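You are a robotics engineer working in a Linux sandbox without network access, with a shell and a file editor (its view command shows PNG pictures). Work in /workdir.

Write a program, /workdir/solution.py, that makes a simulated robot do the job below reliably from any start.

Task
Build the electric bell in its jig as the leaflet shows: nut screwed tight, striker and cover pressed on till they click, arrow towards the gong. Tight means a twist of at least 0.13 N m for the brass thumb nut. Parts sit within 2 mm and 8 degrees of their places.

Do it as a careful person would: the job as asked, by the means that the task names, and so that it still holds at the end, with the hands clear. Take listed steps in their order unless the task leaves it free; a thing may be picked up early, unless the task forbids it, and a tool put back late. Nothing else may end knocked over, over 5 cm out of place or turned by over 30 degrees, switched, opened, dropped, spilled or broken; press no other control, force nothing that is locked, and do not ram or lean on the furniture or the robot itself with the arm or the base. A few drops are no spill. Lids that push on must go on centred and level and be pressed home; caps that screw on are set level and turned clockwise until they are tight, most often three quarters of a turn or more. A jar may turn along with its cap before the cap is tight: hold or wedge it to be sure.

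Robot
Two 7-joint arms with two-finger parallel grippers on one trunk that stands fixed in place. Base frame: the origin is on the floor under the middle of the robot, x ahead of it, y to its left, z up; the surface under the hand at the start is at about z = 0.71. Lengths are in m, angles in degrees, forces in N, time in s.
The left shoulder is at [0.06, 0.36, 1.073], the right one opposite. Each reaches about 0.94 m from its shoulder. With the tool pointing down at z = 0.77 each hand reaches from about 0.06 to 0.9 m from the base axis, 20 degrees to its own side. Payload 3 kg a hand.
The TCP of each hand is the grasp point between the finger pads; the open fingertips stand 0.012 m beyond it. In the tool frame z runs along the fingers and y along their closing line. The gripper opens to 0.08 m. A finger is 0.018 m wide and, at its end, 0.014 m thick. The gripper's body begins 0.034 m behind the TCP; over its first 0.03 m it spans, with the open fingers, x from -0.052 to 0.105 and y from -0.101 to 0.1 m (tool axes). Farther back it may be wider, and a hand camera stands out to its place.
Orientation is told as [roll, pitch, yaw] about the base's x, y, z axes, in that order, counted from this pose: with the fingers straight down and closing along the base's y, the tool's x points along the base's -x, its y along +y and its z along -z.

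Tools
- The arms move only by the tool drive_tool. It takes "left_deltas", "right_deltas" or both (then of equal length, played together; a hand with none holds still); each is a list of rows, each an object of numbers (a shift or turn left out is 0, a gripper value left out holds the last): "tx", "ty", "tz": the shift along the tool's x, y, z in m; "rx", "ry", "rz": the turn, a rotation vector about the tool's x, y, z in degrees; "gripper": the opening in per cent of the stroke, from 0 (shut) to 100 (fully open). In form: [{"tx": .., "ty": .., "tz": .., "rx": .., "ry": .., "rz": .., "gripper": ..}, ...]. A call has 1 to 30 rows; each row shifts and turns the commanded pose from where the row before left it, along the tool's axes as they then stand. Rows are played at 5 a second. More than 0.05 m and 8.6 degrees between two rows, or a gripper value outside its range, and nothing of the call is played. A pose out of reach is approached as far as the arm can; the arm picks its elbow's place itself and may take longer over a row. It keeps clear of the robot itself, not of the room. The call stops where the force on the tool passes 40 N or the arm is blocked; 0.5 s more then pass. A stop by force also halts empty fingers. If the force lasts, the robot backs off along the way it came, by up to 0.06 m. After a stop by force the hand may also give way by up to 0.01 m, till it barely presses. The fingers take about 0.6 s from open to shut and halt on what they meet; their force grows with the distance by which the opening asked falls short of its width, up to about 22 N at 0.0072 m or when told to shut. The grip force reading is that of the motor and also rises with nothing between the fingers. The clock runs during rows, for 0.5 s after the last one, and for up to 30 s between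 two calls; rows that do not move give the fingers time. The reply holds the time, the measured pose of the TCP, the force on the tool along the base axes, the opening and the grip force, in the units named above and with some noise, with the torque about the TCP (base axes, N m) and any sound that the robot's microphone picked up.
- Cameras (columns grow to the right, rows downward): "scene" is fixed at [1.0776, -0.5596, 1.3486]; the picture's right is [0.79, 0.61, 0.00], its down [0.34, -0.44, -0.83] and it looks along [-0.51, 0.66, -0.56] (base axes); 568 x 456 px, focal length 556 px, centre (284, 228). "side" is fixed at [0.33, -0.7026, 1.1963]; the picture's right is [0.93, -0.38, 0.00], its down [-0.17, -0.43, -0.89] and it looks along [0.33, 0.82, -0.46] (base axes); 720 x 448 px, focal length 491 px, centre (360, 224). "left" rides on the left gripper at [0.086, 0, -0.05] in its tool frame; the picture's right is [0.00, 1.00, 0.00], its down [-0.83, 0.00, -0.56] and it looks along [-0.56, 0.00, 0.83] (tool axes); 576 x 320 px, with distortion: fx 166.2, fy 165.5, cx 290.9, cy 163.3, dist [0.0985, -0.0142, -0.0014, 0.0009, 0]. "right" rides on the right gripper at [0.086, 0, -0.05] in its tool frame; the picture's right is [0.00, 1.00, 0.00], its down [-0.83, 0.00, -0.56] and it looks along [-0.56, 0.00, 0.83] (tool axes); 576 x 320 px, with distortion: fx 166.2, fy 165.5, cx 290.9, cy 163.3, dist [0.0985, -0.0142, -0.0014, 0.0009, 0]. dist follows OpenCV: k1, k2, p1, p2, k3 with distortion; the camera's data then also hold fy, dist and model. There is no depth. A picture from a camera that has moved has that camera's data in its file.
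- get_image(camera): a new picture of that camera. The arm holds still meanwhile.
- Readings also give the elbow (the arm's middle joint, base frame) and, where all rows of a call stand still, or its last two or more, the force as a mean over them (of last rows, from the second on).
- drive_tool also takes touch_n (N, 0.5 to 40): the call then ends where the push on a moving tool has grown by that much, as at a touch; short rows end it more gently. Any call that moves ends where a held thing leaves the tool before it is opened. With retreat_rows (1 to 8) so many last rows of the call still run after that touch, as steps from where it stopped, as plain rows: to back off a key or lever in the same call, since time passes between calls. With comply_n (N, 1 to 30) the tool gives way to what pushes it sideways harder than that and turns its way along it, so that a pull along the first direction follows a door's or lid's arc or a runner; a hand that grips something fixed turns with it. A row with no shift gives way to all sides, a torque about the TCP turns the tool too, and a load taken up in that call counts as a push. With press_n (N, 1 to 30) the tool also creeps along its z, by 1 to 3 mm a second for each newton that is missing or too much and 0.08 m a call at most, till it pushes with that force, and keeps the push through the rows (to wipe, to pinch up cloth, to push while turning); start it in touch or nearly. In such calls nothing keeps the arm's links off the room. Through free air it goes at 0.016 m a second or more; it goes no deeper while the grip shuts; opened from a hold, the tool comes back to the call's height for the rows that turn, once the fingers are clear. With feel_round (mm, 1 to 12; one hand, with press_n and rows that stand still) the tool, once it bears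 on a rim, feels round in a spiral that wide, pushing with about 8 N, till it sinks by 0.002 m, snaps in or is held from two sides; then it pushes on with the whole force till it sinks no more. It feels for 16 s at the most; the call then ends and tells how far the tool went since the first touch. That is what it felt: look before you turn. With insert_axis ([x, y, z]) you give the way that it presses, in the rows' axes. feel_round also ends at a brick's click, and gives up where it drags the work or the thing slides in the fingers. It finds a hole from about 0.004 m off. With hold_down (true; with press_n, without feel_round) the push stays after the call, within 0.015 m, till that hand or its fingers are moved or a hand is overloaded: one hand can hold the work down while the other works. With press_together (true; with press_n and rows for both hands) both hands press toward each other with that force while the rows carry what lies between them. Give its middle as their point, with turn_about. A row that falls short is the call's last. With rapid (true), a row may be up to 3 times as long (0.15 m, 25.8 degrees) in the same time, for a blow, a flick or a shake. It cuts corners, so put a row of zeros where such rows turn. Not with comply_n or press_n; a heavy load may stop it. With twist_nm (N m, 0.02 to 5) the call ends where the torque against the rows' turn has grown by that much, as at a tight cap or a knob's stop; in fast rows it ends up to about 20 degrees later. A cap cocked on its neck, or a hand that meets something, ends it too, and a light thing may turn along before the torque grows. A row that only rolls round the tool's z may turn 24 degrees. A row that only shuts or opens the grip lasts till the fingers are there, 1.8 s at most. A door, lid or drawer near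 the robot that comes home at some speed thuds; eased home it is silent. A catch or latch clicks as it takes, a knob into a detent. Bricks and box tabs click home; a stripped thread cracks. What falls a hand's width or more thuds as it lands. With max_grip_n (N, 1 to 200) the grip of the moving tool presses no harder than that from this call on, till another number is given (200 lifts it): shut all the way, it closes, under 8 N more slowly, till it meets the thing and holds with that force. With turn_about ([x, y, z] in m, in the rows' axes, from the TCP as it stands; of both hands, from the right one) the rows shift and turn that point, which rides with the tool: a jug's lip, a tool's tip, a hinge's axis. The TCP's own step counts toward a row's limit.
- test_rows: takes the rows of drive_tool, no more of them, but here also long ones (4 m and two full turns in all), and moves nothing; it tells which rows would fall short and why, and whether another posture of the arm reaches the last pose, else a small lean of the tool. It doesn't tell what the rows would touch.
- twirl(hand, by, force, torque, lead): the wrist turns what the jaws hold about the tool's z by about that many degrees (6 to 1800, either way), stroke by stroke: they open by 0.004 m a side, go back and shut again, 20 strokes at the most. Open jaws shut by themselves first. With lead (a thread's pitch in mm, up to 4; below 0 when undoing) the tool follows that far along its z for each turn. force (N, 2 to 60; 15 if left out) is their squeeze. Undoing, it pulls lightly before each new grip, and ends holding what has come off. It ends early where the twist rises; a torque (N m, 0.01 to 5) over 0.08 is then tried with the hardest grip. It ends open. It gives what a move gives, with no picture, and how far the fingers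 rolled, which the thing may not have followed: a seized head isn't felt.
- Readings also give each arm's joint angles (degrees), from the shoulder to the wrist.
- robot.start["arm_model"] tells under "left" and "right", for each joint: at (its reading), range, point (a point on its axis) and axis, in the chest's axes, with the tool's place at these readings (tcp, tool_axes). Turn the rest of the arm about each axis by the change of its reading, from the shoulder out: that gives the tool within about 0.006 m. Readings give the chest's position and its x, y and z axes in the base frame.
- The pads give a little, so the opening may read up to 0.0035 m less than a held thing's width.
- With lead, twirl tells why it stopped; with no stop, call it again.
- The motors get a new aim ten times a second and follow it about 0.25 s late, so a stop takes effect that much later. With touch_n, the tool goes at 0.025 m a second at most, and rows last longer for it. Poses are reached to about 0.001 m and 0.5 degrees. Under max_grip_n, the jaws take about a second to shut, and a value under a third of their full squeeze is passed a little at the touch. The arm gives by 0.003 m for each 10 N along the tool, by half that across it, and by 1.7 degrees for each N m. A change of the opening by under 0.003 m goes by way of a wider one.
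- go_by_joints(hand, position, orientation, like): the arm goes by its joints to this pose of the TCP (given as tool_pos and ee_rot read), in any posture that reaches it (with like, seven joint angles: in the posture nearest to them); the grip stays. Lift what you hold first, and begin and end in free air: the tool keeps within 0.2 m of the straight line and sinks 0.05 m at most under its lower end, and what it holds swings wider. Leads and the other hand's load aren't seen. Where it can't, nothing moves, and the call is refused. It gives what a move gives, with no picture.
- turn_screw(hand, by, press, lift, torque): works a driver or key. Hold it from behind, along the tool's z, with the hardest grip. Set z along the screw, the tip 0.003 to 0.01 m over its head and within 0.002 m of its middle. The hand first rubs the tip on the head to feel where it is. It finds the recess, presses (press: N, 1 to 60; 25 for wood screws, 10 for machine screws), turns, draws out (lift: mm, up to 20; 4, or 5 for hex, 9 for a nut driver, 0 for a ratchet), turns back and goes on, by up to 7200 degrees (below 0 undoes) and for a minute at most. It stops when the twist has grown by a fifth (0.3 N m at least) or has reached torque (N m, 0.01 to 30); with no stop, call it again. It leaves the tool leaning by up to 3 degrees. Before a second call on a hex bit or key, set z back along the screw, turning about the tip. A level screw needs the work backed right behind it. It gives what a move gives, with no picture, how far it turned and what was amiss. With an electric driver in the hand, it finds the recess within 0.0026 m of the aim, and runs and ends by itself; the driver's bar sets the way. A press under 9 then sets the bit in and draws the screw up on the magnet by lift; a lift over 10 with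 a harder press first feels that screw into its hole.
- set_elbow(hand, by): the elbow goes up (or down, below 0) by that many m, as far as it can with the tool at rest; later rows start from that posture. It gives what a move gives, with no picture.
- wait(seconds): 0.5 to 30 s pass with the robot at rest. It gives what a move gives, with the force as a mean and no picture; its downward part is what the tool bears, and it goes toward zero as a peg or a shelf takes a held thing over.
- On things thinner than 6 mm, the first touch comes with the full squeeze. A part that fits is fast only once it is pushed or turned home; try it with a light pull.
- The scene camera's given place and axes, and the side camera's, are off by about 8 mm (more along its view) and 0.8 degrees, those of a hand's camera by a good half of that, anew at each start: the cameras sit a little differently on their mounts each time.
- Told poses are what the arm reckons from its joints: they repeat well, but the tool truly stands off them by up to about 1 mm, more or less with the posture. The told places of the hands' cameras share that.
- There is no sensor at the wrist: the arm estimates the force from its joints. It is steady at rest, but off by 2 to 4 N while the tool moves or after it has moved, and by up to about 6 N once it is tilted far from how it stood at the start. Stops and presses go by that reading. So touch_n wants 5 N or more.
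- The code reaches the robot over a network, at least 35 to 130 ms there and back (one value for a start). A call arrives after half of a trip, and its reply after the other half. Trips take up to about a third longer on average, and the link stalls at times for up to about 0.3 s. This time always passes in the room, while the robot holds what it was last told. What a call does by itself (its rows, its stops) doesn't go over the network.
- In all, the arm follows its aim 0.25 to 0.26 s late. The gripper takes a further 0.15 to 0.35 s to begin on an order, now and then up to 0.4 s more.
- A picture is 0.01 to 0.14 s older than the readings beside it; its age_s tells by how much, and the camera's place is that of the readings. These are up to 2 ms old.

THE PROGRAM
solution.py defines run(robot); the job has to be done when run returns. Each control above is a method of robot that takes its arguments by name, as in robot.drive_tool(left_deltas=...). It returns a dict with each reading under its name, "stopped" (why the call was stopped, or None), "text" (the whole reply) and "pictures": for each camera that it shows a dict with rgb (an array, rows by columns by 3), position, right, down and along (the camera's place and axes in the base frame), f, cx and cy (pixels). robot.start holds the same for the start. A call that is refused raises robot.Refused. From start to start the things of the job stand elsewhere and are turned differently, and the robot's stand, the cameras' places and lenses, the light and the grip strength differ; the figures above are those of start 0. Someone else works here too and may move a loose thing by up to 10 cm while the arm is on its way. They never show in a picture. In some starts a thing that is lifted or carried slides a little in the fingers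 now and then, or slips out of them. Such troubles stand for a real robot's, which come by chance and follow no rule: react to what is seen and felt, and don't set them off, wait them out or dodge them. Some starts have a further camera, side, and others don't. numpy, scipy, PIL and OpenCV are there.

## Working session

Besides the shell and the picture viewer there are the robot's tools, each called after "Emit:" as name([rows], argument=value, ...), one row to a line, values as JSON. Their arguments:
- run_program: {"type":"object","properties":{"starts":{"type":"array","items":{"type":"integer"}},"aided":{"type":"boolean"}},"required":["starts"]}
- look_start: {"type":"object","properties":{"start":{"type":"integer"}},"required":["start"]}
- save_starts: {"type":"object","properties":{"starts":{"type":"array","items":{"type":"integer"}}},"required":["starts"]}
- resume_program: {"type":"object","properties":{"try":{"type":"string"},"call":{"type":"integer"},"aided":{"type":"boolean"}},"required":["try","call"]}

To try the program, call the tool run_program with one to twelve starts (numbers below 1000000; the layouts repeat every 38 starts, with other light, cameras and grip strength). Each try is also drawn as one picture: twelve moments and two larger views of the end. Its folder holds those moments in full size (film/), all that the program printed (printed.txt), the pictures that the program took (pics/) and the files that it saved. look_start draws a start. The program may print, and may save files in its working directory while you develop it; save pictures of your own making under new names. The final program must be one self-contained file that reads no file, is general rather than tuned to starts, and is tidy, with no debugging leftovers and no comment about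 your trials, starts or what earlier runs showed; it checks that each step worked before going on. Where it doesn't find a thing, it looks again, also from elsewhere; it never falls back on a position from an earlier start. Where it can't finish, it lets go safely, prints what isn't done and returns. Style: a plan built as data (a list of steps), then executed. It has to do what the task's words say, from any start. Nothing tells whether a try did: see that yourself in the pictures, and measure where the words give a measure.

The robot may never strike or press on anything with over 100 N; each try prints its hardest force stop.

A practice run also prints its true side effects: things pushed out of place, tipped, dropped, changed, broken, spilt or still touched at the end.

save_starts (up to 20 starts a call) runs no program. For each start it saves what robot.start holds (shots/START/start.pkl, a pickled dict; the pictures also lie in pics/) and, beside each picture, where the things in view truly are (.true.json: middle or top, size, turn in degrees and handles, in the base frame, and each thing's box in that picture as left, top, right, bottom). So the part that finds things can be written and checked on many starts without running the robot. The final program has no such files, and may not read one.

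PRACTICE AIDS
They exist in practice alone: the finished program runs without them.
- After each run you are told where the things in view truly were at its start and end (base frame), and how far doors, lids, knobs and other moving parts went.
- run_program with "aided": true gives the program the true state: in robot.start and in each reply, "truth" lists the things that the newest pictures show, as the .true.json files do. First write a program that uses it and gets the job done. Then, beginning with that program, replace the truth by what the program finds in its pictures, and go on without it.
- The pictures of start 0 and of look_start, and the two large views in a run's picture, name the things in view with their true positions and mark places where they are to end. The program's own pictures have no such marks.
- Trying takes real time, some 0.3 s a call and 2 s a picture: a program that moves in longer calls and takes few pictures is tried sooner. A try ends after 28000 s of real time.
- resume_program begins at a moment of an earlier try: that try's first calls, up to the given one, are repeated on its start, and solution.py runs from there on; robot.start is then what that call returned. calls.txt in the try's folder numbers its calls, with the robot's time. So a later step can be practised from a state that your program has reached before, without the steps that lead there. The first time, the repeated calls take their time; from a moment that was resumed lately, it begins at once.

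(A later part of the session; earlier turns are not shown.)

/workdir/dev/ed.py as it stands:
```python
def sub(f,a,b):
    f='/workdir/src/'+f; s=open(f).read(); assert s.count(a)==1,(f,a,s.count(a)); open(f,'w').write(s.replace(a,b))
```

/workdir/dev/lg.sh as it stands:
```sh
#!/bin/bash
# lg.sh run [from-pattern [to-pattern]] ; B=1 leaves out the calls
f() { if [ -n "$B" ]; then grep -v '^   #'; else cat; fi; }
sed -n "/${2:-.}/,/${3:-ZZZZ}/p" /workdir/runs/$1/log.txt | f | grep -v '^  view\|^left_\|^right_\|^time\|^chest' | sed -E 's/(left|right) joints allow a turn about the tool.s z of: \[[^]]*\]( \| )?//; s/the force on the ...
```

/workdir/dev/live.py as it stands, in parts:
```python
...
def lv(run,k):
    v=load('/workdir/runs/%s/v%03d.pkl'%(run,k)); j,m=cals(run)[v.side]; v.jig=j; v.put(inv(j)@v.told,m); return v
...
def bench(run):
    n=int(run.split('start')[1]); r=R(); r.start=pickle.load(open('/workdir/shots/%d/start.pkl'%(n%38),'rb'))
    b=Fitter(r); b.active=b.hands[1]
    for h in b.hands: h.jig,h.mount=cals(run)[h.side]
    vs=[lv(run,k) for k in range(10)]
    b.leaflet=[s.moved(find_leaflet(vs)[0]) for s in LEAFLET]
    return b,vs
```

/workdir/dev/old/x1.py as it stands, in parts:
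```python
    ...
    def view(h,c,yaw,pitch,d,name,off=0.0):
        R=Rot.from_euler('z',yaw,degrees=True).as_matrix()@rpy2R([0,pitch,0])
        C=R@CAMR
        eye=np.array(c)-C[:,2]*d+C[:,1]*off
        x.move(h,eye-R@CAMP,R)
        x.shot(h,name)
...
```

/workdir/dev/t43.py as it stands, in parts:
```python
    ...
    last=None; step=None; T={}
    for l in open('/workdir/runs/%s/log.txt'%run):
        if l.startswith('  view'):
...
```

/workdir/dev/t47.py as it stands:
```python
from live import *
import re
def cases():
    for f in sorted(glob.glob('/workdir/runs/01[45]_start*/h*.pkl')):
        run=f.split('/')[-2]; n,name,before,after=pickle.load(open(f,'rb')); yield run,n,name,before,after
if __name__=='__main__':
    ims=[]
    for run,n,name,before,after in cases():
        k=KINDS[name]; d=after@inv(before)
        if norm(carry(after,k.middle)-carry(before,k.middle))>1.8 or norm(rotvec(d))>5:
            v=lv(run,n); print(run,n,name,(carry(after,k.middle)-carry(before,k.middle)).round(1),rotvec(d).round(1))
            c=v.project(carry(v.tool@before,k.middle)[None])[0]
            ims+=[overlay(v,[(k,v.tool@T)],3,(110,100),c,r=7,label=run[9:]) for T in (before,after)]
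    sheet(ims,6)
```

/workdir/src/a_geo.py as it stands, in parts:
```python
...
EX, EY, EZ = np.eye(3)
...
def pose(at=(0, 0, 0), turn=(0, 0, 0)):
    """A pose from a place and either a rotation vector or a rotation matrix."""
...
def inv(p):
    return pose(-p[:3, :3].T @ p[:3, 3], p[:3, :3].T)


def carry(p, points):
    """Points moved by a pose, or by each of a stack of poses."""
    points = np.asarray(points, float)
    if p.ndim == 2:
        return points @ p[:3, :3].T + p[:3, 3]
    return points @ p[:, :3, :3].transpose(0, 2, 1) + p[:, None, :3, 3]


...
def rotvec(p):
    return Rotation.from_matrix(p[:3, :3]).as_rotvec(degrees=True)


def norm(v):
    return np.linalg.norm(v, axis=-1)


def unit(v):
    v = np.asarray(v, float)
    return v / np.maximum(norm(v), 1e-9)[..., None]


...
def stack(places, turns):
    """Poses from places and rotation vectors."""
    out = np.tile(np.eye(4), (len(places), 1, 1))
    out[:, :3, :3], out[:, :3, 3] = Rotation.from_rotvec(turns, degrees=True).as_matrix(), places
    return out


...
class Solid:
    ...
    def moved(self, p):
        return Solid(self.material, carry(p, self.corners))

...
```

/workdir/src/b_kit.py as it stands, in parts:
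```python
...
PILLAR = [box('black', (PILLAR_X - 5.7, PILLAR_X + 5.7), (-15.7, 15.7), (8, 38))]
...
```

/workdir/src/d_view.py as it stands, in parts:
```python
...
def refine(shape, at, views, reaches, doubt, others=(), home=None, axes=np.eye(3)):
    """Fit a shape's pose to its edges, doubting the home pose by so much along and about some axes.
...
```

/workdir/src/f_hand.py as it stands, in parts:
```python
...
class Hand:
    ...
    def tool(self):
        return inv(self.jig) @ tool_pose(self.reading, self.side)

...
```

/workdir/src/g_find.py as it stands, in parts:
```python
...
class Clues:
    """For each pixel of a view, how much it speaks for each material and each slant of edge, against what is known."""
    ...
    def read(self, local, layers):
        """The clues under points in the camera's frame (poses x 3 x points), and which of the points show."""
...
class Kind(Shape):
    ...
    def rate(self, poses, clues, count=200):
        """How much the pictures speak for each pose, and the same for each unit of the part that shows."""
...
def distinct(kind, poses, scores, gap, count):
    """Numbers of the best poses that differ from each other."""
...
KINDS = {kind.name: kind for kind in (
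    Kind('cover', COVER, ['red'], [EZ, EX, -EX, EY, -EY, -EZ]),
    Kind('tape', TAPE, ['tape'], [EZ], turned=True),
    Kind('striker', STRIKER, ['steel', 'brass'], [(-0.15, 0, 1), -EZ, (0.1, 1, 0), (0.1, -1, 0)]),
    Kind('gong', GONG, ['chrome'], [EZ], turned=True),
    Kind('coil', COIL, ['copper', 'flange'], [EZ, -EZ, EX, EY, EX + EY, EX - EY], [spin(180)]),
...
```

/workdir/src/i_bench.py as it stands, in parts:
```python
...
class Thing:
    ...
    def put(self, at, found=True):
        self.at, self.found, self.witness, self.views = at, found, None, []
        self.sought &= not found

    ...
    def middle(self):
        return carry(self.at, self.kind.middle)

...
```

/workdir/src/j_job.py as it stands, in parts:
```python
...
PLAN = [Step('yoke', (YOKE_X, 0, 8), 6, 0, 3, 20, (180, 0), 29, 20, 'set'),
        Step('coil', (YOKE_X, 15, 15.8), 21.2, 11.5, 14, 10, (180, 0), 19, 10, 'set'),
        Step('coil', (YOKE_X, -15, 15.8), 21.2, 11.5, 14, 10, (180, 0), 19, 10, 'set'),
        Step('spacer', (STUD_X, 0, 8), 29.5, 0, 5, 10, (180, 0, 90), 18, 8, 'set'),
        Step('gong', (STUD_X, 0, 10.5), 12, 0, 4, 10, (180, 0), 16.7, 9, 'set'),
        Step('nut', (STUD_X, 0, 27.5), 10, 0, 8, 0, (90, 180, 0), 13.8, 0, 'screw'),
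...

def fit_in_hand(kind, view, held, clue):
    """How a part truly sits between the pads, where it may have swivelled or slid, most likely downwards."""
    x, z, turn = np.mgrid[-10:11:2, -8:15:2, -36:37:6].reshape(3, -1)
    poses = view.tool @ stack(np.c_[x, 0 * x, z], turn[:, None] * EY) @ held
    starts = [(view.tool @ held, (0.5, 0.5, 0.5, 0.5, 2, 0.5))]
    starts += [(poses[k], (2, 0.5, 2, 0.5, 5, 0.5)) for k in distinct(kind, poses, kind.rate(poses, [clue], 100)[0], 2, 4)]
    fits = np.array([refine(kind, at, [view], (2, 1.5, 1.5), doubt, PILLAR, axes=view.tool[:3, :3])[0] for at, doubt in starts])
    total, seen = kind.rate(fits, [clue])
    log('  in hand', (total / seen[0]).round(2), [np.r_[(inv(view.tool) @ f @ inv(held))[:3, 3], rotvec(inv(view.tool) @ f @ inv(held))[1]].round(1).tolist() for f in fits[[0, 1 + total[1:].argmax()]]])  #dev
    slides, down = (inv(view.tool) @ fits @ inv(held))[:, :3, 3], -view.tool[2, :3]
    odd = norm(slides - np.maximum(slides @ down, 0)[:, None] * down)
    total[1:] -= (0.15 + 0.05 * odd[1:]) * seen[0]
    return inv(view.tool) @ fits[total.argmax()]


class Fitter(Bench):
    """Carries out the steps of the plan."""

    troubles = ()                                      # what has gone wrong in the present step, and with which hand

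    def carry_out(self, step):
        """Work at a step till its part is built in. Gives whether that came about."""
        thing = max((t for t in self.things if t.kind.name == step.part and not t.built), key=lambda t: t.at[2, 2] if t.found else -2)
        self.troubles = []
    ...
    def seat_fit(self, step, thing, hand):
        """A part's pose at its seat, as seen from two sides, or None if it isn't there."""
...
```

View /workdir/pics/m.png

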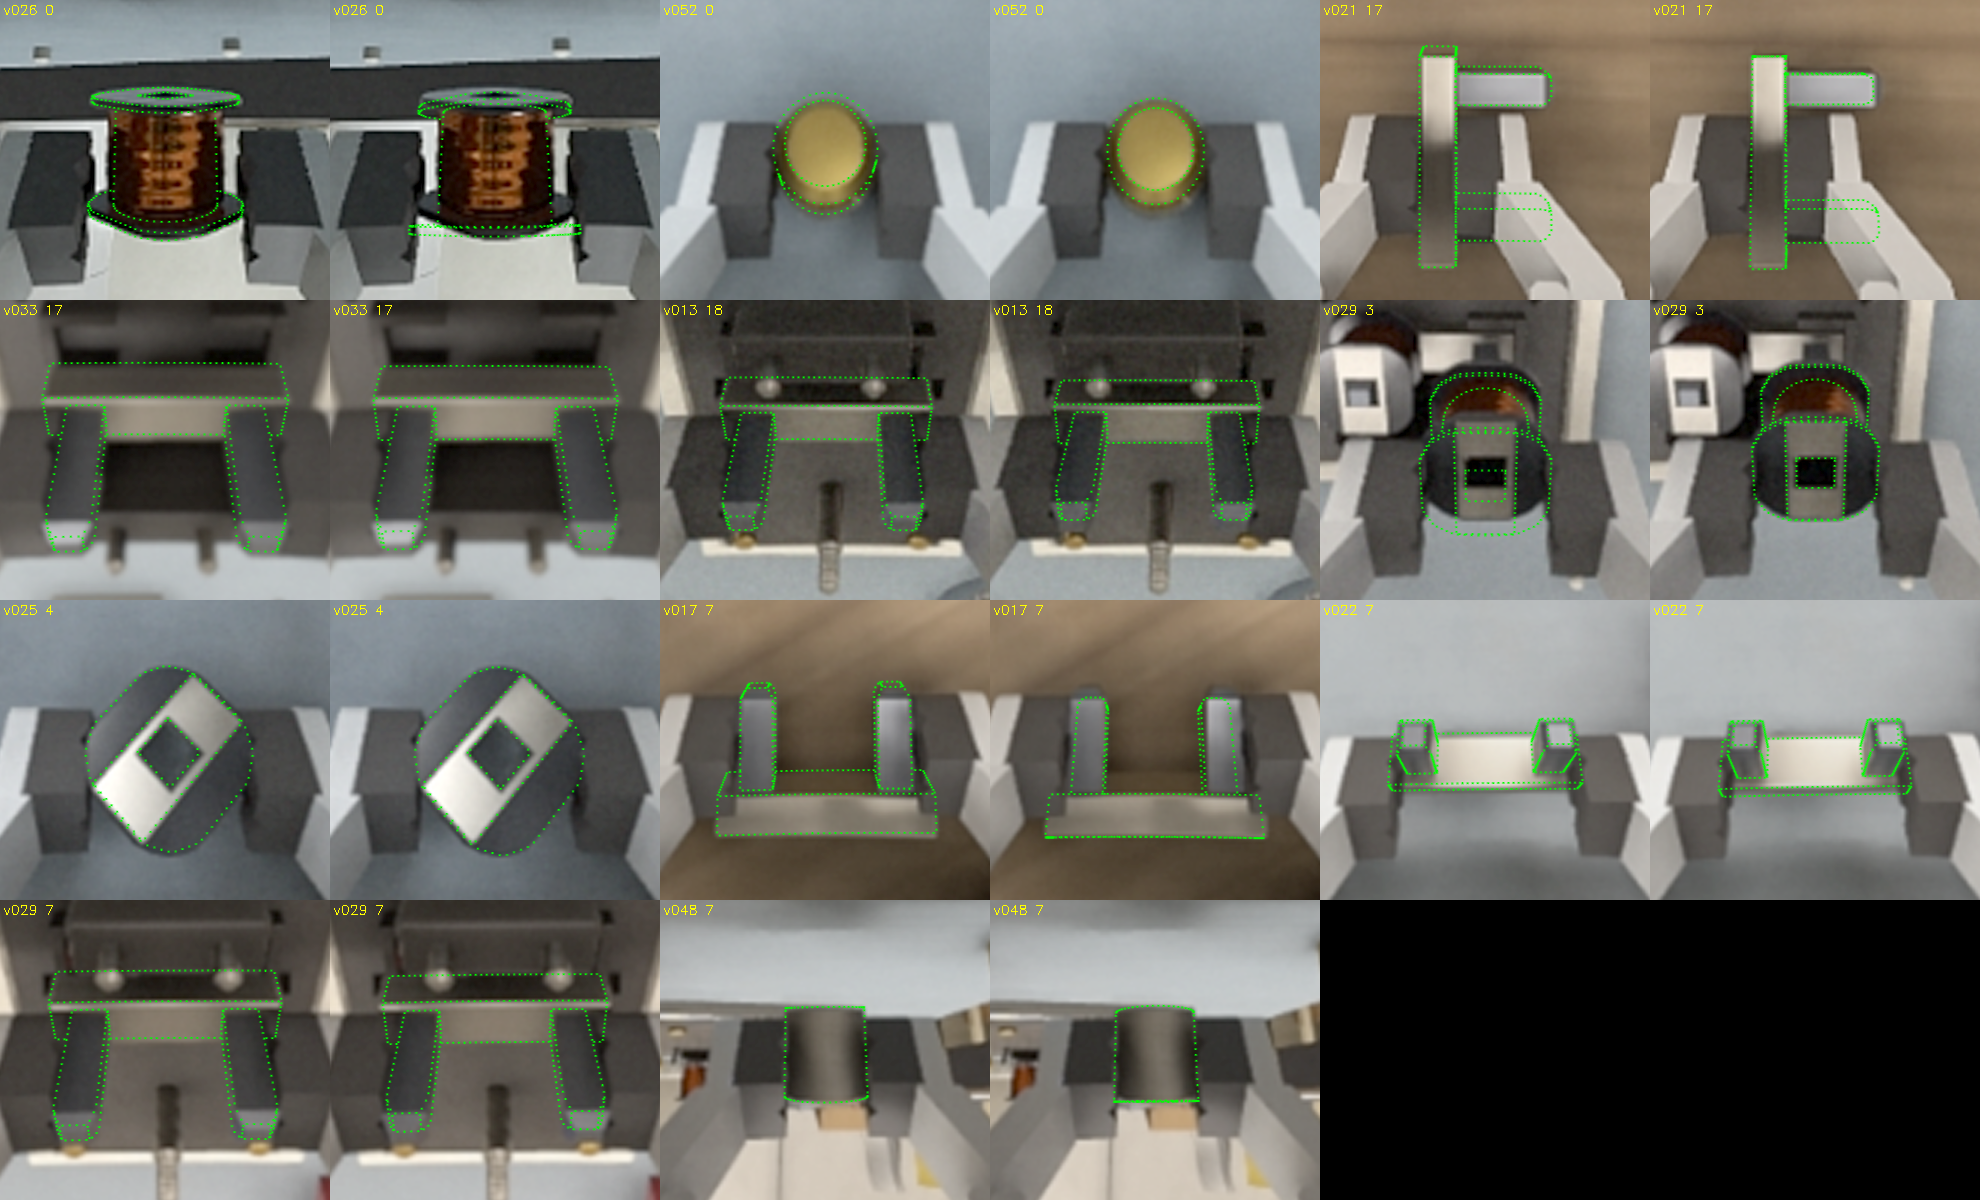

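```bash
cd /workdir/dev; python3 - <<'P'
s=open('/workdir/src/j_job.py').read()
a=s.index('def fit_in_hand'); b=s.index('class Fitter')
s=s[:a]+'''def fit_in_hand(kind, view, held, clue):
    """How a part truly sits between the pads, where it may have swivelled or slid, most likely downwards."""
    x, z, turn = np.mgrid[-10:11:2, -8:15:2, -36:37:6].reshape(3, -1)
    poses, down = view.tool @ stack(np.c_[x, 0 * x, z], turn[:, None] * EY) @ held, -view.tool[2, :3] * (1, 0, 1)

    def scores(poses, count):
        moves = inv(view.tool) @ poses
        slides = carry(moves, kind.middle[None])[:, 0] - carry(held, kind.middle)
        odd = norm(slides - np.maximum(slides @ unit(down), 0)[:, None] * unit(down))
        swivels = np.degrees(np.abs(np.arctan2(*(moves @ inv(held))[:, 0, [2, 0]].T)))
        return kind.rate(poses, [clue], count)[0] - seen * (0.05 * odd + 0.025 * swivels + 0.15 * (norm(slides) > 1.5))

    seen = kind.rate((view.tool @ held)[None], [clue])[1][0]
    starts = [view.tool @ held, *poses[distinct(kind, poses, scores(poses, 100), 2, 4)]]
    fits = np.array([refine(kind, at, [view], (2, 1.5, 1.5), (slack, 0.5, slack, 0.3, slack, 0.3), PILLAR, axes=view.tool[:3, :3])[0]
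                     for at, slack in zip(starts, (0.3, 0.8, 0.8, 0.8, 0.8))])
    log('  in hand', (scores(fits, 200) / seen).round(2))  #dev
    return inv(view.tool) @ fits[(scores(fits, 200) + 0.1 * seen * (np.arange(len(fits)) == 0)).argmax()]


'''+s[b:]
open('/workdir/src/j_job.py','w').write(s)
P
cat > t48.py <<'P'
from t47 import *
def log(*a): global L; L=a[1]
lib.log=log
B={}
for i,(run,n,name,before,after) in enumerate(cases()):
    if i%2!=int(sys.argv[1]): continue
    if run not in B: B={run:bench(run)[0]}
    b=B[run]; k=KINDS[name]; v=lv(run,n)
    near=[t for t in v.d['truth'] or [] if name in t['name'] and 'wound' not in t['name'] and (name!='gong' or 'spacer' not in t['name'])]
    t=min(near,key=lambda t:norm(1000*np.array(t['centre'])-v.told[:3,3])); true=carry(inv(v.told),1000*np.array(t['centre']))
    if norm(true-carry(before,k.middle))>6: continue
    seated=[s.moved(pose(st.seat)) for st in PLAN[:[p.part for p in PLAN].index(name)] for s in KINDS[st.part].solids]
    h=fit_in_hand(k,v,before,Clues(v,b.leaflet+seated))
    e0=true-carry(before,k.middle); e1=true-carry(h,k.middle); r=rotvec(h@inv(before))[1]
    print(run[4:],n,name,'err %.1f -> %.1f'%(norm(e0),norm(e1)),'swivel %.0f'%r,*((e0.round(1),e1.round(1),L) if max(norm(e0),norm(e1))>1.6 or abs(r)>3 else ()))
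P
export OMP_NUM_THREADS=1 OPENBLAS_NUM_THREADS=1; (python3 t48.py 0 > /tmp/a.txt 2>&1 & python3 t48.py 1 > /tmp/b.txt 2>&1; wait); cat /tmp/a.txt /tmp/b.txt | grep '\[\|rror\|line'; cat /tmp/a.txt /tmp/b.txt | awk '{a+=$5;b+=$7;n++} END{print n,a/n,b/n}'
```

```text
start0 52 nut err 1.0 -> 6.4 swivel 1 [ 0.2  0.3 -0.9] [ 5.3  0.3 -3.5] [1.28 1.3  1.43 1.39 1.3 ]
start3 29 coil err 3.2 -> 0.7 swivel 0 [-0.6  0.1  3.1] [ 0.4  0.1 -0.5] [0.01 0.6  0.52 0.49 0.46]
start7 23 yoke err 1.7 -> 1.5 swivel 0 [ 1.3  0.  -1.1] [ 1.2 -0.  -0.8] [1.   0.95 0.79 0.88 0.68]
start7 30 yoke err 3.8 -> 3.6 swivel -0 [ 2.8  1.1 -2.3] [ 2.6  1.  -2.2] [0.72 0.67 0.42 0.4  0.65]
start3 23 coil err 1.6 -> 1.3 swivel 0 [0.8 0.4 1.3] [0.7 0.4 1. ] [0.94 0.95 0.8  0.77 0.72]
start7 29 yoke err 1.4 -> 2.3 swivel 1 [0.7 1.2 0.1] [2.  1.1 0.5] [0.31 0.5  0.23 0.3  0.34]
start7 48 spacer err 0.4 -> 1.1 swivel -10 [ 0.4 -0.  -0.1] [0.7 0.1 0.8] [0.19 0.21 0.48 0.01 0.28]
102 0.848039 0.956863
```

```bash
cd /workdir/dev; python3 - <<'P'
from ed import sub
sub('j_job.py',"0.05 * odd + 0.025 * swivels","0.1 * odd + 0.03 * swivels")
P
export OMP_NUM_THREADS=1 OPENBLAS_NUM_THREADS=1; (python3 t48.py 0 > /tmp/a.txt 2>&1 & python3 t48.py 1 > /tmp/b.txt 2>&1; wait); cat /tmp/a.txt /tmp/b.txt | grep '\[\|rror\|line'; cat /tmp/a.txt /tmp/b.txt | awk '{a+=$5;b+=$7;n++} END{print n,a/n,b/n}'; cd ..; B=1 dev/lg.sh 015_start7 'ADVANCE yoke' 'ADVANCE coil' | cut -c1-150; tail -25 runs/015_start3/log.txt | head -14 | cut -c1-330
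```

```text
start3 29 coil err 3.2 -> 0.7 swivel 0 [-0.6  0.1  3.1] [ 0.4  0.1 -0.5] [-0.01  0.48  0.57  0.41  0.35]
start7 23 yoke err 1.7 -> 1.5 swivel 0 [ 1.3  0.  -1.1] [ 1.2 -0.  -0.8] [0.99 0.9  0.78 0.8  0.63]
start7 30 yoke err 3.8 -> 3.6 swivel -0 [ 2.8  1.1 -2.3] [ 2.6  1.  -2.2] [0.71 0.64 0.36 0.62 0.29]
start3 23 coil err 1.6 -> 1.3 swivel 0 [0.8 0.4 1.3] [0.7 0.4 1. ] [0.93 0.94 0.75 0.72 0.8 ]
start7 48 spacer err 0.4 -> 1.1 swivel -10 [ 0.4 -0.  -0.1] [0.7 0.1 0.8] [ 0.19  0.2   0.38 -0.08  0.07]
102 0.848039 0.895098
ADVANCE yoke t55 found (array([-205.1, 131.5, -9.5]), 95)
 move ('push', 'yoke', 'left')
 find yoke q1.27 seen 8310 [-204.4 131. -9.5] tilt 96 was [-205.1 131.5 -9.5] False
ADVANCE yoke t98 found (array([-204.4, 131. , -9.5]), 97)
 move ('shift', 'yoke', 'right')
 find yoke q1.16 seen 8343 [-203.9 131.1 -9.2] tilt 96 was [-204.4 131. -9.5] False
ADVANCE yoke t136 found (array([-203.9, 131.1, -9.2]), 97)
 move ('shift', 'yoke', 'right')
 grip cost 1.9 pinch 0 turn 0 lean 125 aside -6 gap 14 width 37.0 z [-0.19 0.44 -0.88]
SETBACK no clear way for the right hand
ADVANCE yoke t144 found (array([-203.9, 131.1, -9.2]), 97)
 move ('shift', 'yoke', 'right')
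 find yoke q1.17 seen 8360 [-204. 131.3 -9.3] tilt 96 was [-203.9 131.1 -9.2] False
ADVANCE yoke t172 found (array([-204. , 131.3, -9.3]), 96)
 move ('shift', 'yoke', 'right')
 grip cost 4.2 pinch 0 turn 0 lean 125 aside -6 gap 14 width 37.0 z [-0.21 0.43 -0.88]
 last look [0.11 -0.03 0.22] [0.13 0.01 0.06]
 set down at [-60. 170. -10.04] tilt 96.84277341263095
 in hand [1.33 1.51 1.6 1.51 1.53] [[0.2, 0.0, -0.2, -1.3], [-5.6, -0.2, 7.4, -28.4]]
 TRUE slip [0. -0.7 -0.4] fit [-8.2 -0.3 2.3] tilt 98 mine 97 125
SETBACK there is no room to set the yoke down
ADVANCE yoke t200 (array([-203.8, 131.2, -9. ]), 96)
 set down at [150. 0. 10.33] tilt 125.35255600761356
 in hand [0.87 0.81 0.93 0.87 0.95] [[-0.1, -0.1, -0.0, 0.0], [-2.7, -0.3, -0.0, 4.1]]
 TRUE slip [8.1 0.5 -1.8] fit [-0.1 -0.1 -0. ] tilt 98 mine 125 125
ADVANCE yoke t214 found (array([149.7, 0.6, 7.8]), 125)
 move ('shift', 'yoke', 'right')
 find gong q0.29 seen 4211 [234.1 100.9 5.5] tilt 23 was [231.7 101.1 5.4] True
 find yoke q1.37 seen 10163 [155.5 -3. 5.3] tilt 96 was [149.7 0.6 7.8] False
ADVANCE yoke t226 found (array([155.5, -3. , 5.3]), 96)
 move ('shift', 'yoke', 'right')
 grip cost 3.5 pinch 0 turn 0 lean 65 aside 0 gap 14 width 37.0 z [-0.44 0.27 -0.85]
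 last look [-0. -0.05 0.02] [-0. 0.02 0.09]
 set down at [150. 0. 15.38] tilt 11.899999999999997
 in hand [1.02 1.16 1.15 1.18 1.2 ] [[-0.1, -0.1, -0.5, -0.0], [-1.0, -0.1, 0.9, -3.2]]
 find gong q1.11 seen 1492 [224.1 93.3 28.2] tilt 54 was [231.7 101.1 5.4] True
 TRUE slip [0.1 -0.3 -0.6] fit [-1.8 -0.1 0.6] tilt 13 mine 12 15
SETBACK there is no room to set the yoke down
ADVANCE yoke t252 (array([155.5, -3. , 5.3]), 96)
 set down at [150. -0. 15.54] tilt 15.19711551200007
 in hand [1.04 0.94 0.89 1.04 1.02] [[0.3, -0.0, -0.6, 0.2], [0.6, 0.1, -1.4, 4.8]]
 gone gong [224.07 93.31 28.23]
 find gong q0.98 seen 4118 [233. 101.5 6.5] tilt 23 was [224.1 93.3 28.2] False
 TRUE slip [1.3 0. -1.1] fit [0.3 0. -0.5] tilt 13 mine 15 15
ADVANCE yoke t275 found (array([149.3, 0. , 14.4]), 15)
 move ('build_in', 'yoke', 'right')
 find yoke q1.59 seen 9234 [146.6 -1.5 14.8] tilt 0 was [149.3 0. 14.4] False
ADVANCE yoke t287 found (array([146.6, -1.5, 14.8]), 0)
 move ('build_in', 'yoke', 'left')
 find yoke q1.55 seen 9256 [146.1 -1.5 14.7] tilt 0 was [146.6 -1.5 14.8] False
ADVANCE yoke t311 found (array([146.1, -1.5, 14.7]), 0)
 move ('build_in', 'yoke', 'left')
 grip cost 0.0 pinch 0 turn 0 lean 0 aside 0 gap 14 width 37.0 z [-0. -0. -1.]
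 last look [-0.1 0.02 0.15] [-0. 0.03 -0. ]
 in hand [0.36 0.6 0.57 0.62 0.6 ] [[1.0, 0.1, -0.6, -2.3], [-3.8, 0.2, 1.0, 2.1]]
 TRUE slip [0.7 1.2 0.1] fit [-2.1 0. 1.7] tilt 0 mine 0 7
 seat seen off by [-0.56 -0.02 0.81] lean 7.126856765806703
 inserted, left [0.08 0.24 3.29]
 felt, left [-2.41 -0.76 3.48]
 in hand [0.71 0.73 0.58 0.71 0.7 ] [[0.4, 0.0, -0.2, -0.1], [0.9, 0.0, -0.5, -0.4]]
 TRUE slip [2.8 1.1 -2.3] fit [0.4 0. -0.2] tilt 7 mine 0 0
 seat seen off by [-0.38 -0.14 0.55] lean 7.262182575371607
 inserted, left [0.31 0.34 3.5 ]
 felt, left [1.91 -1.35 -1.3 ]
ADVANCE yoke t368 found seated (array([-29.7, -0.2, 23.1]), 0)
 seat fit [0.46] [-0.38 0.9 0.25] [-0.08 1.75 -0.42] raw [-1.25 -0.18 0.42]
 find gong q0.19 seen 173 [221.6 100.9 11.4] tilt 14 was [233. 101.5 6.5] True
ADVANCE coil t376 found (array([-223.9, 36.8, 9.8]), 0)
  grip cost 0.1 pinch 0 turn 30 lean 0 aside 0 gap 14 width 17.8 z [-0. -0. -1.]
   #169 t380 r drive n7 g32 {'touch_n': 12} -> [128.89 -48.97  58.98] F[ 0.  1. -0.] w31.7 gf0 j[14 33 18] right joints allow a turn about the tool's z of: [250.0, -150.0]
  view 38 right [128.89 -48.87  58.88]
  last look [0.02 0.01 0.17] [-0.03  0.05 -0.05]
   #172 t385 r drive n15 g- {'touch_n': 7} -> [129.25 -48.94  14.38] F[1. 1. 0.] w31.7 gf0 j[15 39 15] right joints allow a turn about the tool's z of: [250.0, -150.0]
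   #173 t386 r drive n1 g0  -> [129.35 -48.94  14.38] F[1. 2. 0.] w16.4 gf34 j[15 39 15] right joints allow a turn about the tool's z of: [250.0, -150.0]
   #174 t388 r drive n6 g-  -> [129.99 -48.67  59.58] F[ 1.  2. -1.] w16.4 gf34 j[13 33 18] right joints allow a turn about the tool's z of: [250.0, -150.0]
   #175 t390 r drive n9 g-  -> [ 68.77 -18.23  83.79] F[2. 2. 0.] w0.0 gf26 j[21 36 15] right joints allow a turn about the tool's z of: [220.0, -170.0] | stopped in row 8 (right hand): the held thing left the tool; the commanded pose is now the measured one
SETBACK stopped in row 8 (right hand): the held thing left the tool; the commanded pose is now the measured one
   #176 t391 r drive n1 g0  -> [ 70.07 -17.73  83.99] F[1. 2. 0.] w0.0 gf25 j[21 36 15] right joints allow a turn about the tool's z of: [220.0, -170.0]
Traceback (most recent call last):
  File "solution.py", line 2017, in run
    try: _run(Spy(robot))
         ~~~~^^^^^^^^^^^^
```

```bash
cd /workdir; for r in runs/015_start*; do echo $r; grep "seat seen" $r/log.txt | sed -E 's/.*by (\[[^]]*\]).*/\1/; s/ +/ /g' | tr '\n' ' '; echo; done; cat dev/leaf.py; cd dev; python3 leaf.py 015_start0 015_start7 015_start18 | grep -i board
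```

```text
runs/015_start0
[-0.32 -0.13 0.61] [-0.24 -0.35 0.43] [0.46 0.03 0.41] [ 0.22 -0.23 0.69] [0.1 0.02 0.82] [ 0.1 0.31 -0. ] [0.68 0.07 0.81] [0.34 0.24 0.84] 
runs/015_start17
[0.82 0.15 0.58] [0.36 0.1 0.42] [0.44 0.13 0.57] [ 0.08 -0.23 0.44] [0.01 0.15 0.55] [0.3 0.26 0.52] [0.34 0.42 0.34] [0.03 0.13 0.33] 
runs/015_start18
[-0.48 -0.12 0.54] [-0.5 -0.21 0.55] [-0.48 -0.35 0.47] [-0.31 -0.28 0.34] [-0.56 -0.08 0.46] [-0.37 -0.19 0.14] [-0.6 -0.5 0.08] [-0.51 -0.48 0.53] 
runs/015_start3
[-0.54 0.11 0.64] [-0.55 0.11 0.44] [-0.56 -0.02 0.36] 
runs/015_start37
[-0.28 -0.08 0.99] [-0.04 -0.13 0.69] [ 0.72 -0.03 0.78] [ 0.33 -0.1 0.73] [0.34 0.02 0.57] [ 0.51 -0.14 0.41] [-0.22 -0.18 0.62] [ 0.03 -0.34 0.53] 
runs/015_start4
[-0.26 -0.16 0.77] [-0.34 0.07 0.74] [ 0.4 -0.28 0.31] [ 0.02 -0.16 0.46] [-0.09 -0.26 0.47] [ 0.08 -0.09 0.39] [ 0.73 -0.21 0.87] [ 0.02 -0.13 0.75] 
runs/015_start6
[-0.23 0.01 0.92] [-0.25 -0.27 0.69] [-0.24 -0.27 0.44] [0.03 0.05 0.26] [0.39 0.01 0.64] [-0.07 -0.43 0.86] [-0.04 0.12 0.39] [0.06 0.17 0.3 ] 
runs/015_start7
[-0.56 -0.02 0.81] [-0.38 -0.14 0.55] [-0.01 -0.64 0.21] [ 0.3 -0.69 0.49] [-0.29 -0.63 0.68] [-0.21 -0.77 0.62] [ 0.32 -0.64 -0.14] [ 0.64 -0.68 0.78] [ 0.03 -0.61 0.61] 
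import sys,glob,pickle,numpy as np
for run in sys.argv[1:]:
    last={}
    for f in sorted(glob.glob('/workdir/runs/%s/v*.pkl'%run)):
        d=pickle.load(open(f,'rb'))
        for t in d['truth'] or []:
            if any(k in t['name'] for k in ('leaflet','board','tape roll','scrap')):
                c=np.r_[1000*np.array(t['centre']),t.get('yaw',t.get('turn',0))]
                if t['name'] in last and np.abs(c-last[t['name']][0]).max()>0.7: print(run,t['name'],last[t['name']][1],'->',f[-8:-4],(c-last[t['name']][0]).round(1))
                if t['name'] not in last or np.abs(c-last[t['name']][0]).max()>0.7: last[t['name']]=[c,f[-8:-4]]
                last[t['name']][1]=f[-8:-4]
015_start7 bell board v030 -> v031 [-1.  0.  0.  0.]
015_start18 bell board v013 -> v014 [-1.  0.  0.  0.]
015_start18 bell board v018 -> v019 [1. 0. 0. 0.]
```

```bash
cd /workdir; dev/lg.sh 015_start17 'ADVANCE yoke' 'ADVANCE coil' | grep -v 'find \(coil\|nut\|striker\)' | cut -c1-175 | head -90
```

```text
ADVANCE yoke t57 found (array([-215.5, 130.4, -9.8]), 96)
 move ('shift', 'cover', 'left')
 #35 t93 l drive n27 g80 -> [-213.03 111.64 105.15] F[-2. -3. 1.] w80.1 gf0 j[24 40 -10] 
 #38 t99 l drive n18 g80 -> [-201.13 130.22 115.68] F[-1. -4. 3.] w80.1 gf0 j[23 45 -5] 
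 #39 t102 l drive n1 g80 {'touch_n': 12} -> [-201.74 130.2 72.78] F[-0. -0. 1.] w80.1 gf0 j[24 49 -6] 
 find yoke q1.38 seen 6756 [-214.8 130.2 -9.2] tilt 96 was [-215.5 130.4 -9.8] False
ADVANCE yoke t102 found (array([-214.8, 130.2, -9.2]), 96)
 move ('shift', 'cover', 'left')
 #42 t116 l drive n5 g80 -> [-114.83 91.16 94.09] F[0. -1. 0.] w80.1 gf0 j[24 41 0] 
 #45 t122 l drive n17 g80 -> [-113.03 100.06 94.2 ] F[-3. -1. 2.] w80.1 gf0 j[39 44 -18] 
 find cover q2.74 seen 28483 [-117.2 96. 24.5] tilt 0 was [-117.4 96.2 24.1] False
ADVANCE yoke t122 found (array([-214.8, 130.2, -9.2]), 96)
 move ('shift', 'cover', 'left')
 grip cost 0.0 pinch 0 turn 180 lean 0 aside 0 gap 10 width 69.0 z [-0. -0. -1.]
 #48 t139 l drive n16 g80 -> [-115.04 98.08 84.2 ] F[-1. -2. 0.] w80.1 gf0 j[24 43 0] 
 #49 t143 l drive n18 g80 {'touch_n': 12} -> [-117.34 96.6 74.1 ] F[-2. -0. 1.] w80.1 gf0 j[7 46 19] 
 last look [0. -0.01 0.14] [0.04 0.02 -0.06]
 #52 t153 l drive n16 g- {'touch_n': 7} -> [-116.65 96.18 29.4 ] F[-2. -3. 2.] w80.1 gf0 j[8 51 18] 
 #53 t154 l drive n1 g0 -> [-116.95 96.28 28.6 ] F[-2. -3. 2.] w68.6 gf30 j[8 51 18] 
 #54 t156 l drive n6 g- -> [-116.84 96.3 74. ] F[-1. -2. 1.] w68.6 gf29 j[6 46 20] 
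 set down at [160. 0. 23.48] tilt 0.0
 #55 t159 l drive n11 g- -> [159.36 0.25 85.75] F[-1. -2. 0.] w68.6 gf29 j[31 60 23] 
 #56 t161 l drive n1 g- {'touch_n': 12} -> [160.05 -0.08 48.35] F[-0. -2. 1.] w68.6 gf29 j[32 64 22] 
 in hand [1.89 1.89 1.38 1.51 1.59] [[0.2, -0.0, -0.4, 0.1], [0.2, -0.0, -0.4, 0.1]]
 TRUE slip [0.2 -0.5 0.1] fit [0.2 -0.1 -0.4] tilt 0 mine 0 0
 #59 t168 l drive n15 g- {'touch_n': 6} -> [160.14 -0.34 28.15] F[-2. -3. 1.] w68.6 gf29 j[32 67 22] stopped in row 15 (left hand): TOUCH
 #60 t169 l drive n2 g- {'touch_n': 8} -> [160.34 0.66 28.35] F[-3. -2. 6.] w68.6 gf29 j[32 67 22] 
 #61 t171 l drive n1 g79 -> [160.24 0.66 28.35] F[-0. -2. 1.] w78.8 gf0 j[32 67 22] 
 #62 t173 l drive n6 g- -> [159.85 0.68 71.05] F[-2. -2. 0.] w78.8 gf0 j[31 62 23] 
ADVANCE yoke t173 found (array([-214.8, 130.2, -9.2]), 96)
 move ('push', 'yoke', 'left')
 #63 t180 l drive n15 g0 -> [-229.83 119.59 82.37] F[0. -2. 0.] w0.0 gf23 j[25 46 -7] 
 #64 t182 l drive n1 g0 {'touch_n': 12} -> [-228.95 119.97 39.97] F[0. -0. 2.] w0.0 gf23 j[25 51 -7] 
 last look [0.08 -0.03 0.06] [0.03 0. -0.01]
 #67 t190 l drive n15 g- {'touch_n': 7} -> [-243.35 119.82 12.57] F[0. -1. 3.] w0.0 gf23 j[25 54 -9] stopped in row 13 (left hand): TOUCH
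 #68 t192 l drive n4 g- {'touch_n': 9} -> [-243.25 120.22 12.47] F[-0. -2. 3.] w0.0 gf23 j[25 54 -9] stopped in row 4 (left hand): TOUCH
 #69 t193 l drive n6 g- -> [-222.04 119.74 51.67] F[-2. -0. -1.] w0.0 gf23 j[26 50 -8] 
SETBACK the fingers met something on their way to the yoke
ADVANCE yoke t193 found (array([-214.7, 130.2, -9.2]), 96)
 move ('push', 'yoke', 'left')
 #70 t198 l drive n4 g80 -> [-200.63 128.98 84.58] F[-1. -4. 2.] w79.4 gf0 j[21 47 -4] 
 #71 t199 l drive n1 g80 {'touch_n': 12} -> [-200.94 129.2 72.88] F[-1. -1. -0.] w79.4 gf0 j[21 49 -4] 
 #74 t206 l drive n19 g80 -> [-213.33 111.05 104.15] F[-1. -3. 4.] w79.4 gf0 j[22 40 -8] 
 gone coil [-277.29 205.25 -0.17]
 find yoke q1.46 seen 6725 [-215.1 132.4 -9. ] tilt 96 was [-214.7 130.2 -9.2] False
ADVANCE yoke t206 found (array([-215.1, 132.4, -9. ]), 96)
 move ('shift', 'yoke', 'left')
 grip cost 4.4 pinch 3 turn 0 lean 30 aside -6 gap 5 width 7.8 z [-0.52 0.1 -0.85]
 #77 t221 l drive n23 g13 -> [-193.92 119.41 125.36] F[-3. -2. -0.] w12.6 gf0 j[26 42 -3] 
 #78 t225 l drive n2 g13 {'touch_n': 12} -> [-194.14 118.66 43.36] F[-2. -2. 0.] w12.6 gf0 j[26 52 -4] 
 last look [0.15 -0.12 0.08] [-0.06 -0.03 -0. ]
 #81 t233 l drive n15 g- {'touch_n': 7} -> [-217.05 123.33 5.17] F[-1. -3. 1.] w12.6 gf0 j[25 56 -5] 
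 #82 t234 l drive n1 g0 -> [-217.05 123.33 5.27] F[-0. -3. 1.] w7.3 gf29 j[25 56 -5] 
 #83 t236 l drive n6 g- -> [-217.44 123.15 50.87] F[0. -0. -2.] w7.3 gf29 j[25 50 -4] 
 set down at [-80. 170. -10.04] tilt 96.84277341263095
 #84 t241 l drive n21 g- -> [-88.23 173.37 84.43] F[-2. -1. 0.] w7.3 gf29 j[7 52 15] 
 #85 t244 l drive n2 g- {'touch_n': 12} -> [-88.05 173.19 24.53] F[-1. -1. -0.] w7.3 gf29 j[10 60 10] 
 in hand [1.16 1.29 1.23 1.26 1.25] [[0.0, -0.1, -0.5, -1.0], [-3.0, -0.3, 3.7, -10.0]]
 TRUE slip [-0.4 -0.6 0.7] fit [-0.2 -0.1 -0.6] tilt 96 mine 97 97
SETBACK there is no room to set the yoke down
 #88 t250 l drive n1 g0 -> [-88.15 173.09 24.53] F[-3. -2. -2.] w7.3 gf29 j[10 60 10] 
ADVANCE yoke t249 (array([-215. , 132.3, -8.9]), 96)
 set down at [-80. 170. -9.71] tilt 97.0160738686997
 #89 t253 l drive n11 g- {'touch_n': 12} -> [-89.25 169.59 23.62] F[-1. -2. -1.] w7.3 gf29 j[26 58 -4] 
 in hand [0.96 1.37 1.35 1.34 1.43] [[0.2, -0.0, -0.3, -0.2], [-3.5, -0.2, 5.0, -11.9]]
 TRUE slip [0.4 -0.2 0.6] fit [-5.6 -0.2 3.6] tilt 97 mine 97 97
 #92 t261 l drive n11 g- {'touch_n': 6} -> [-87.45 169.01 9.02] F[-2. 0. 1.] w7.3 gf29 j[41 63 -25] 
 #93 t262 l drive n1 g17 -> [-87.35 169.01 9.12] F[-2. 1. 2.] w17.1 gf0 j[41 63 -25] 
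 #94 t264 l drive n6 g- -> [-83.64 138.75 41.77] F[-1. -1. 0.] w17.1 gf0 j[46 56 -28] 
ADVANCE yoke t263 found (array([-79.5, 170.4, -10.8]), 97)
 move ('shift', 'yoke', 'left')
 #95 t270 l drive n20 g80 {'touch_n': 12} -> [-78.04 165.52 59.91] F[0. -2. 1.] w80.1 gf0 j[21 60 5] 
 #98 t278 l drive n27 g80 {'touch_n': 12} -> [-79.64 175.92 59.93] F[-2. -2. 1.] w80.1 gf0 j[36 65 -21] 
 find cover q0.70 seen 598 [108.5 6.5 43.4] tilt 100 was [160.3 0.6 24.7] True
 find gong q0.72 seen 1071 [206.6 210.3 10.9] tilt 16 was [307.6 -47.1 -6.1] True
 find yoke q1.35 seen 9899 [-78.6 173.1 -9.3] tilt 99 was [-79.5 170.4 -10.8] False
ADVANCE yoke t278 found (array([-78.6, 173.1, -9.3]), 99)
 move ('shift', 'yoke', 'left')
 grip cost 1.3 pinch 3 turn 180 lean -180 aside 0 gap 14 width 7.8 z [-0.16 0.01 -0.99]
 #101 t296 l drive n12 g22 -> [-79.73 173.27 85.73] F[-1. -2. 2.] w22.0 gf0 j[34 62 -14] 
 #102 t298 l drive n1 g22 {'touch_n': 12} -> [-80.04 173.24 47.33] F[-1. -3. 2.] w22.0 gf0 j[33 67 -13] 
 last look [0.16 0.07 0.33] [-0. -0.19 0.04]
 #105 t306 l drive n15 g- {'touch_n': 7} -> [-87.75 173.13 3.13] F[-0. -2. 1.] w22.0 gf0 j[32 72 -13] 
 #106 t307 l drive n1 g0 -> [-87.65 173.13 3.23] F[-0. -4. 1.] w7.3 gf29 j[32 72 -13] 
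 #107 t309 l drive n6 g- -> [-87.34 173.14 48.23] F[-0. -3. -0.] w7.3 gf29 j[33 66 -13] 
 set down at [-130. 170. -10.04] tilt 96.84277341263095
 #108 t312 l drive n7 g- -> [-137.73 174.08 85.65] F[-2. -3. 1.] w7.3 gf29 j[28 54 -10] 
 #109 t315 l drive n2 g- {'touch_n': 12} -> [-138.25 174.5 21.45] F[-1. -3. 0.] w7.3 gf29 j[27 61 -9] 
 in hand [0.72 0.72 0.72 0.68 0.7 ] [[-0.1, -0.0, -0.5, 0.2], [0.2, -0.0, -0.9, 1.8]]
 TRUE slip [0.4 0.1 0.1] fit [-0.1 -0.1 -0.6] tilt 95 mine 97 96
```

```bash
cd /workdir/dev; cat > t49.py <<'P'
from live import *
import re
L=[]
def log(*a):
    if a[0]=='  seat fit': L.append(a)
lib.log=log
for run in sys.argv[1:]:
    b,vs=bench(run); last=[]; groups=[]
    for l in open('/workdir/runs/%s/log.txt'%run):
        if l.startswith('  view'): last.append(int(l.split()[1]))
        if l.startswith('ADVANCE'): step=l.split()[1]
        if l.startswith('  seat fit'): groups.append((step,last[-2:]))
    if len(groups)!=8: print(run,groups); continue
    b.review=lambda *a,**k:None; out=[]
    for i,st in enumerate(PLAN):
        t=[t for t in b.things if t.kind.name==st.part and not t.built][0]; res=[]
        for ks in (groups[i][1], groups[i-1][1] if i else [0,5]):
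            b.inspect=lambda *a:[lv(run,k) for k in ks]
            b.seat_fit(st,t,b.active); res.append('%.2f'%L[-1][1].max()+('' if len(res)==0 else '(%.1f,%d)'%(norm(L[-1][2]),norm(L[-1][3]))))
        out.append(st.part[:3]+' '+'/'.join(res)); t.put(pose(st.seat)); t.built=t.seated=True
    print(run[9:],' | '.join(out),flush=True)
P
export OMP_NUM_THREADS=1 OPENBLAS_NUM_THREADS=1; (python3 t49.py 015_start0 015_start17 015_start18 015_start37 > /tmp/a.txt 2>&1 & python3 t49.py 015_start4 015_start6 015_start7 014_start1 > /tmp/b.txt 2>&1; wait); cat /tmp/a.txt /tmp/b.txt
```

```text
0 yok 0.53/-0.64(5.2,1) | coi 0.47/-0.72(19.1,179) | coi 0.43/-0.55(2.4,4) | spa 0.99/-0.76(1.4,0) | gon 0.74/-0.91(0.7,2) | nut 1.37/-0.60(1.9,0) | str 0.70/-0.54(0.4,3) | cov 2.26/-0.91(2.2,1)
17 yok 0.44/-0.56(5.1,0) | coi 0.22/-0.60(19.5,178) | coi 0.27/-0.67(17.5,178) | spa 0.76/-0.79(1.1,0) | gon 0.95/-0.85(0.8,3) | nut 1.29/-0.58(1.7,2) | str 0.60/-0.56(0.9,3) | cov 2.20/-0.90(1.6,1)
18 yok 0.48/-0.60(1.8,1) | coi 0.38/-0.65(18.8,179) | coi 0.32/-0.38(17.1,179) | spa 0.85/-0.78(1.3,1) | gon 0.76/-0.86(0.9,0) | nut 1.52/-0.72(4.4,1) | str 0.63/-0.47(2.0,3) | cov 2.27/-0.88(0.7,0)
37 yok 0.56/-0.53(5.7,1) | coi 0.43/-0.64(18.2,179) | coi 0.36/-0.57(2.5,3) | spa 0.98/-0.71(1.8,0) | gon 0.89/-0.89(1.1,1) | nut 1.52/-0.51(1.6,2) | str 0.64/-0.66(0.5,2) | cov 2.24/-0.78(2.2,90)
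4 yok 0.57/-0.58(5.5,1) | coi 0.49/-0.70(17.8,178) | coi 0.20/-0.53(2.8,3) | spa 0.93/-0.77(0.7,0) | gon 0.82/-0.88(1.2,2) | nut 1.48/-0.60(0.9,0) | str 0.74/-0.63(0.8,0) | cov 2.37/-1.06(3.2,1)
6 yok 0.56/-0.67(1.7,0) | coi 0.51/-0.62(19.9,179) | coi 0.44/-0.61(17.8,179) | spa 0.84/-0.81(1.1,0) | gon 0.70/-0.86(3.5,2) | nut 1.36/-0.52(1.7,2) | str 0.67/-0.61(0.6,1) | cov 2.25/-0.88(0.8,1)
7 yok 0.46/-0.68(1.8,1) | coi 0.26/-0.63(20.0,178) | coi 0.36/-0.64(17.0,177) | spa 0.80/-0.77(0.9,0) | gon 0.79/-0.90(1.1,2) | nut 1.47/-0.54(0.9,0) | str 0.65/-0.66(5.1,1) | cov 2.13/-0.89(1.6,2)
1 yok 0.57/-0.57(5.5,0) | coi 0.43/-0.72(17.8,178) | coi 0.38/-0.57(2.9,4) | spa 0.78/-0.88(0.6,0) | gon 0.98/-0.87(1.8,1) | nut 1.45/-0.49(1.8,2) | str 0.54/-0.57(2.4,1) | cov 2.22/-0.88(1.7,0)
```

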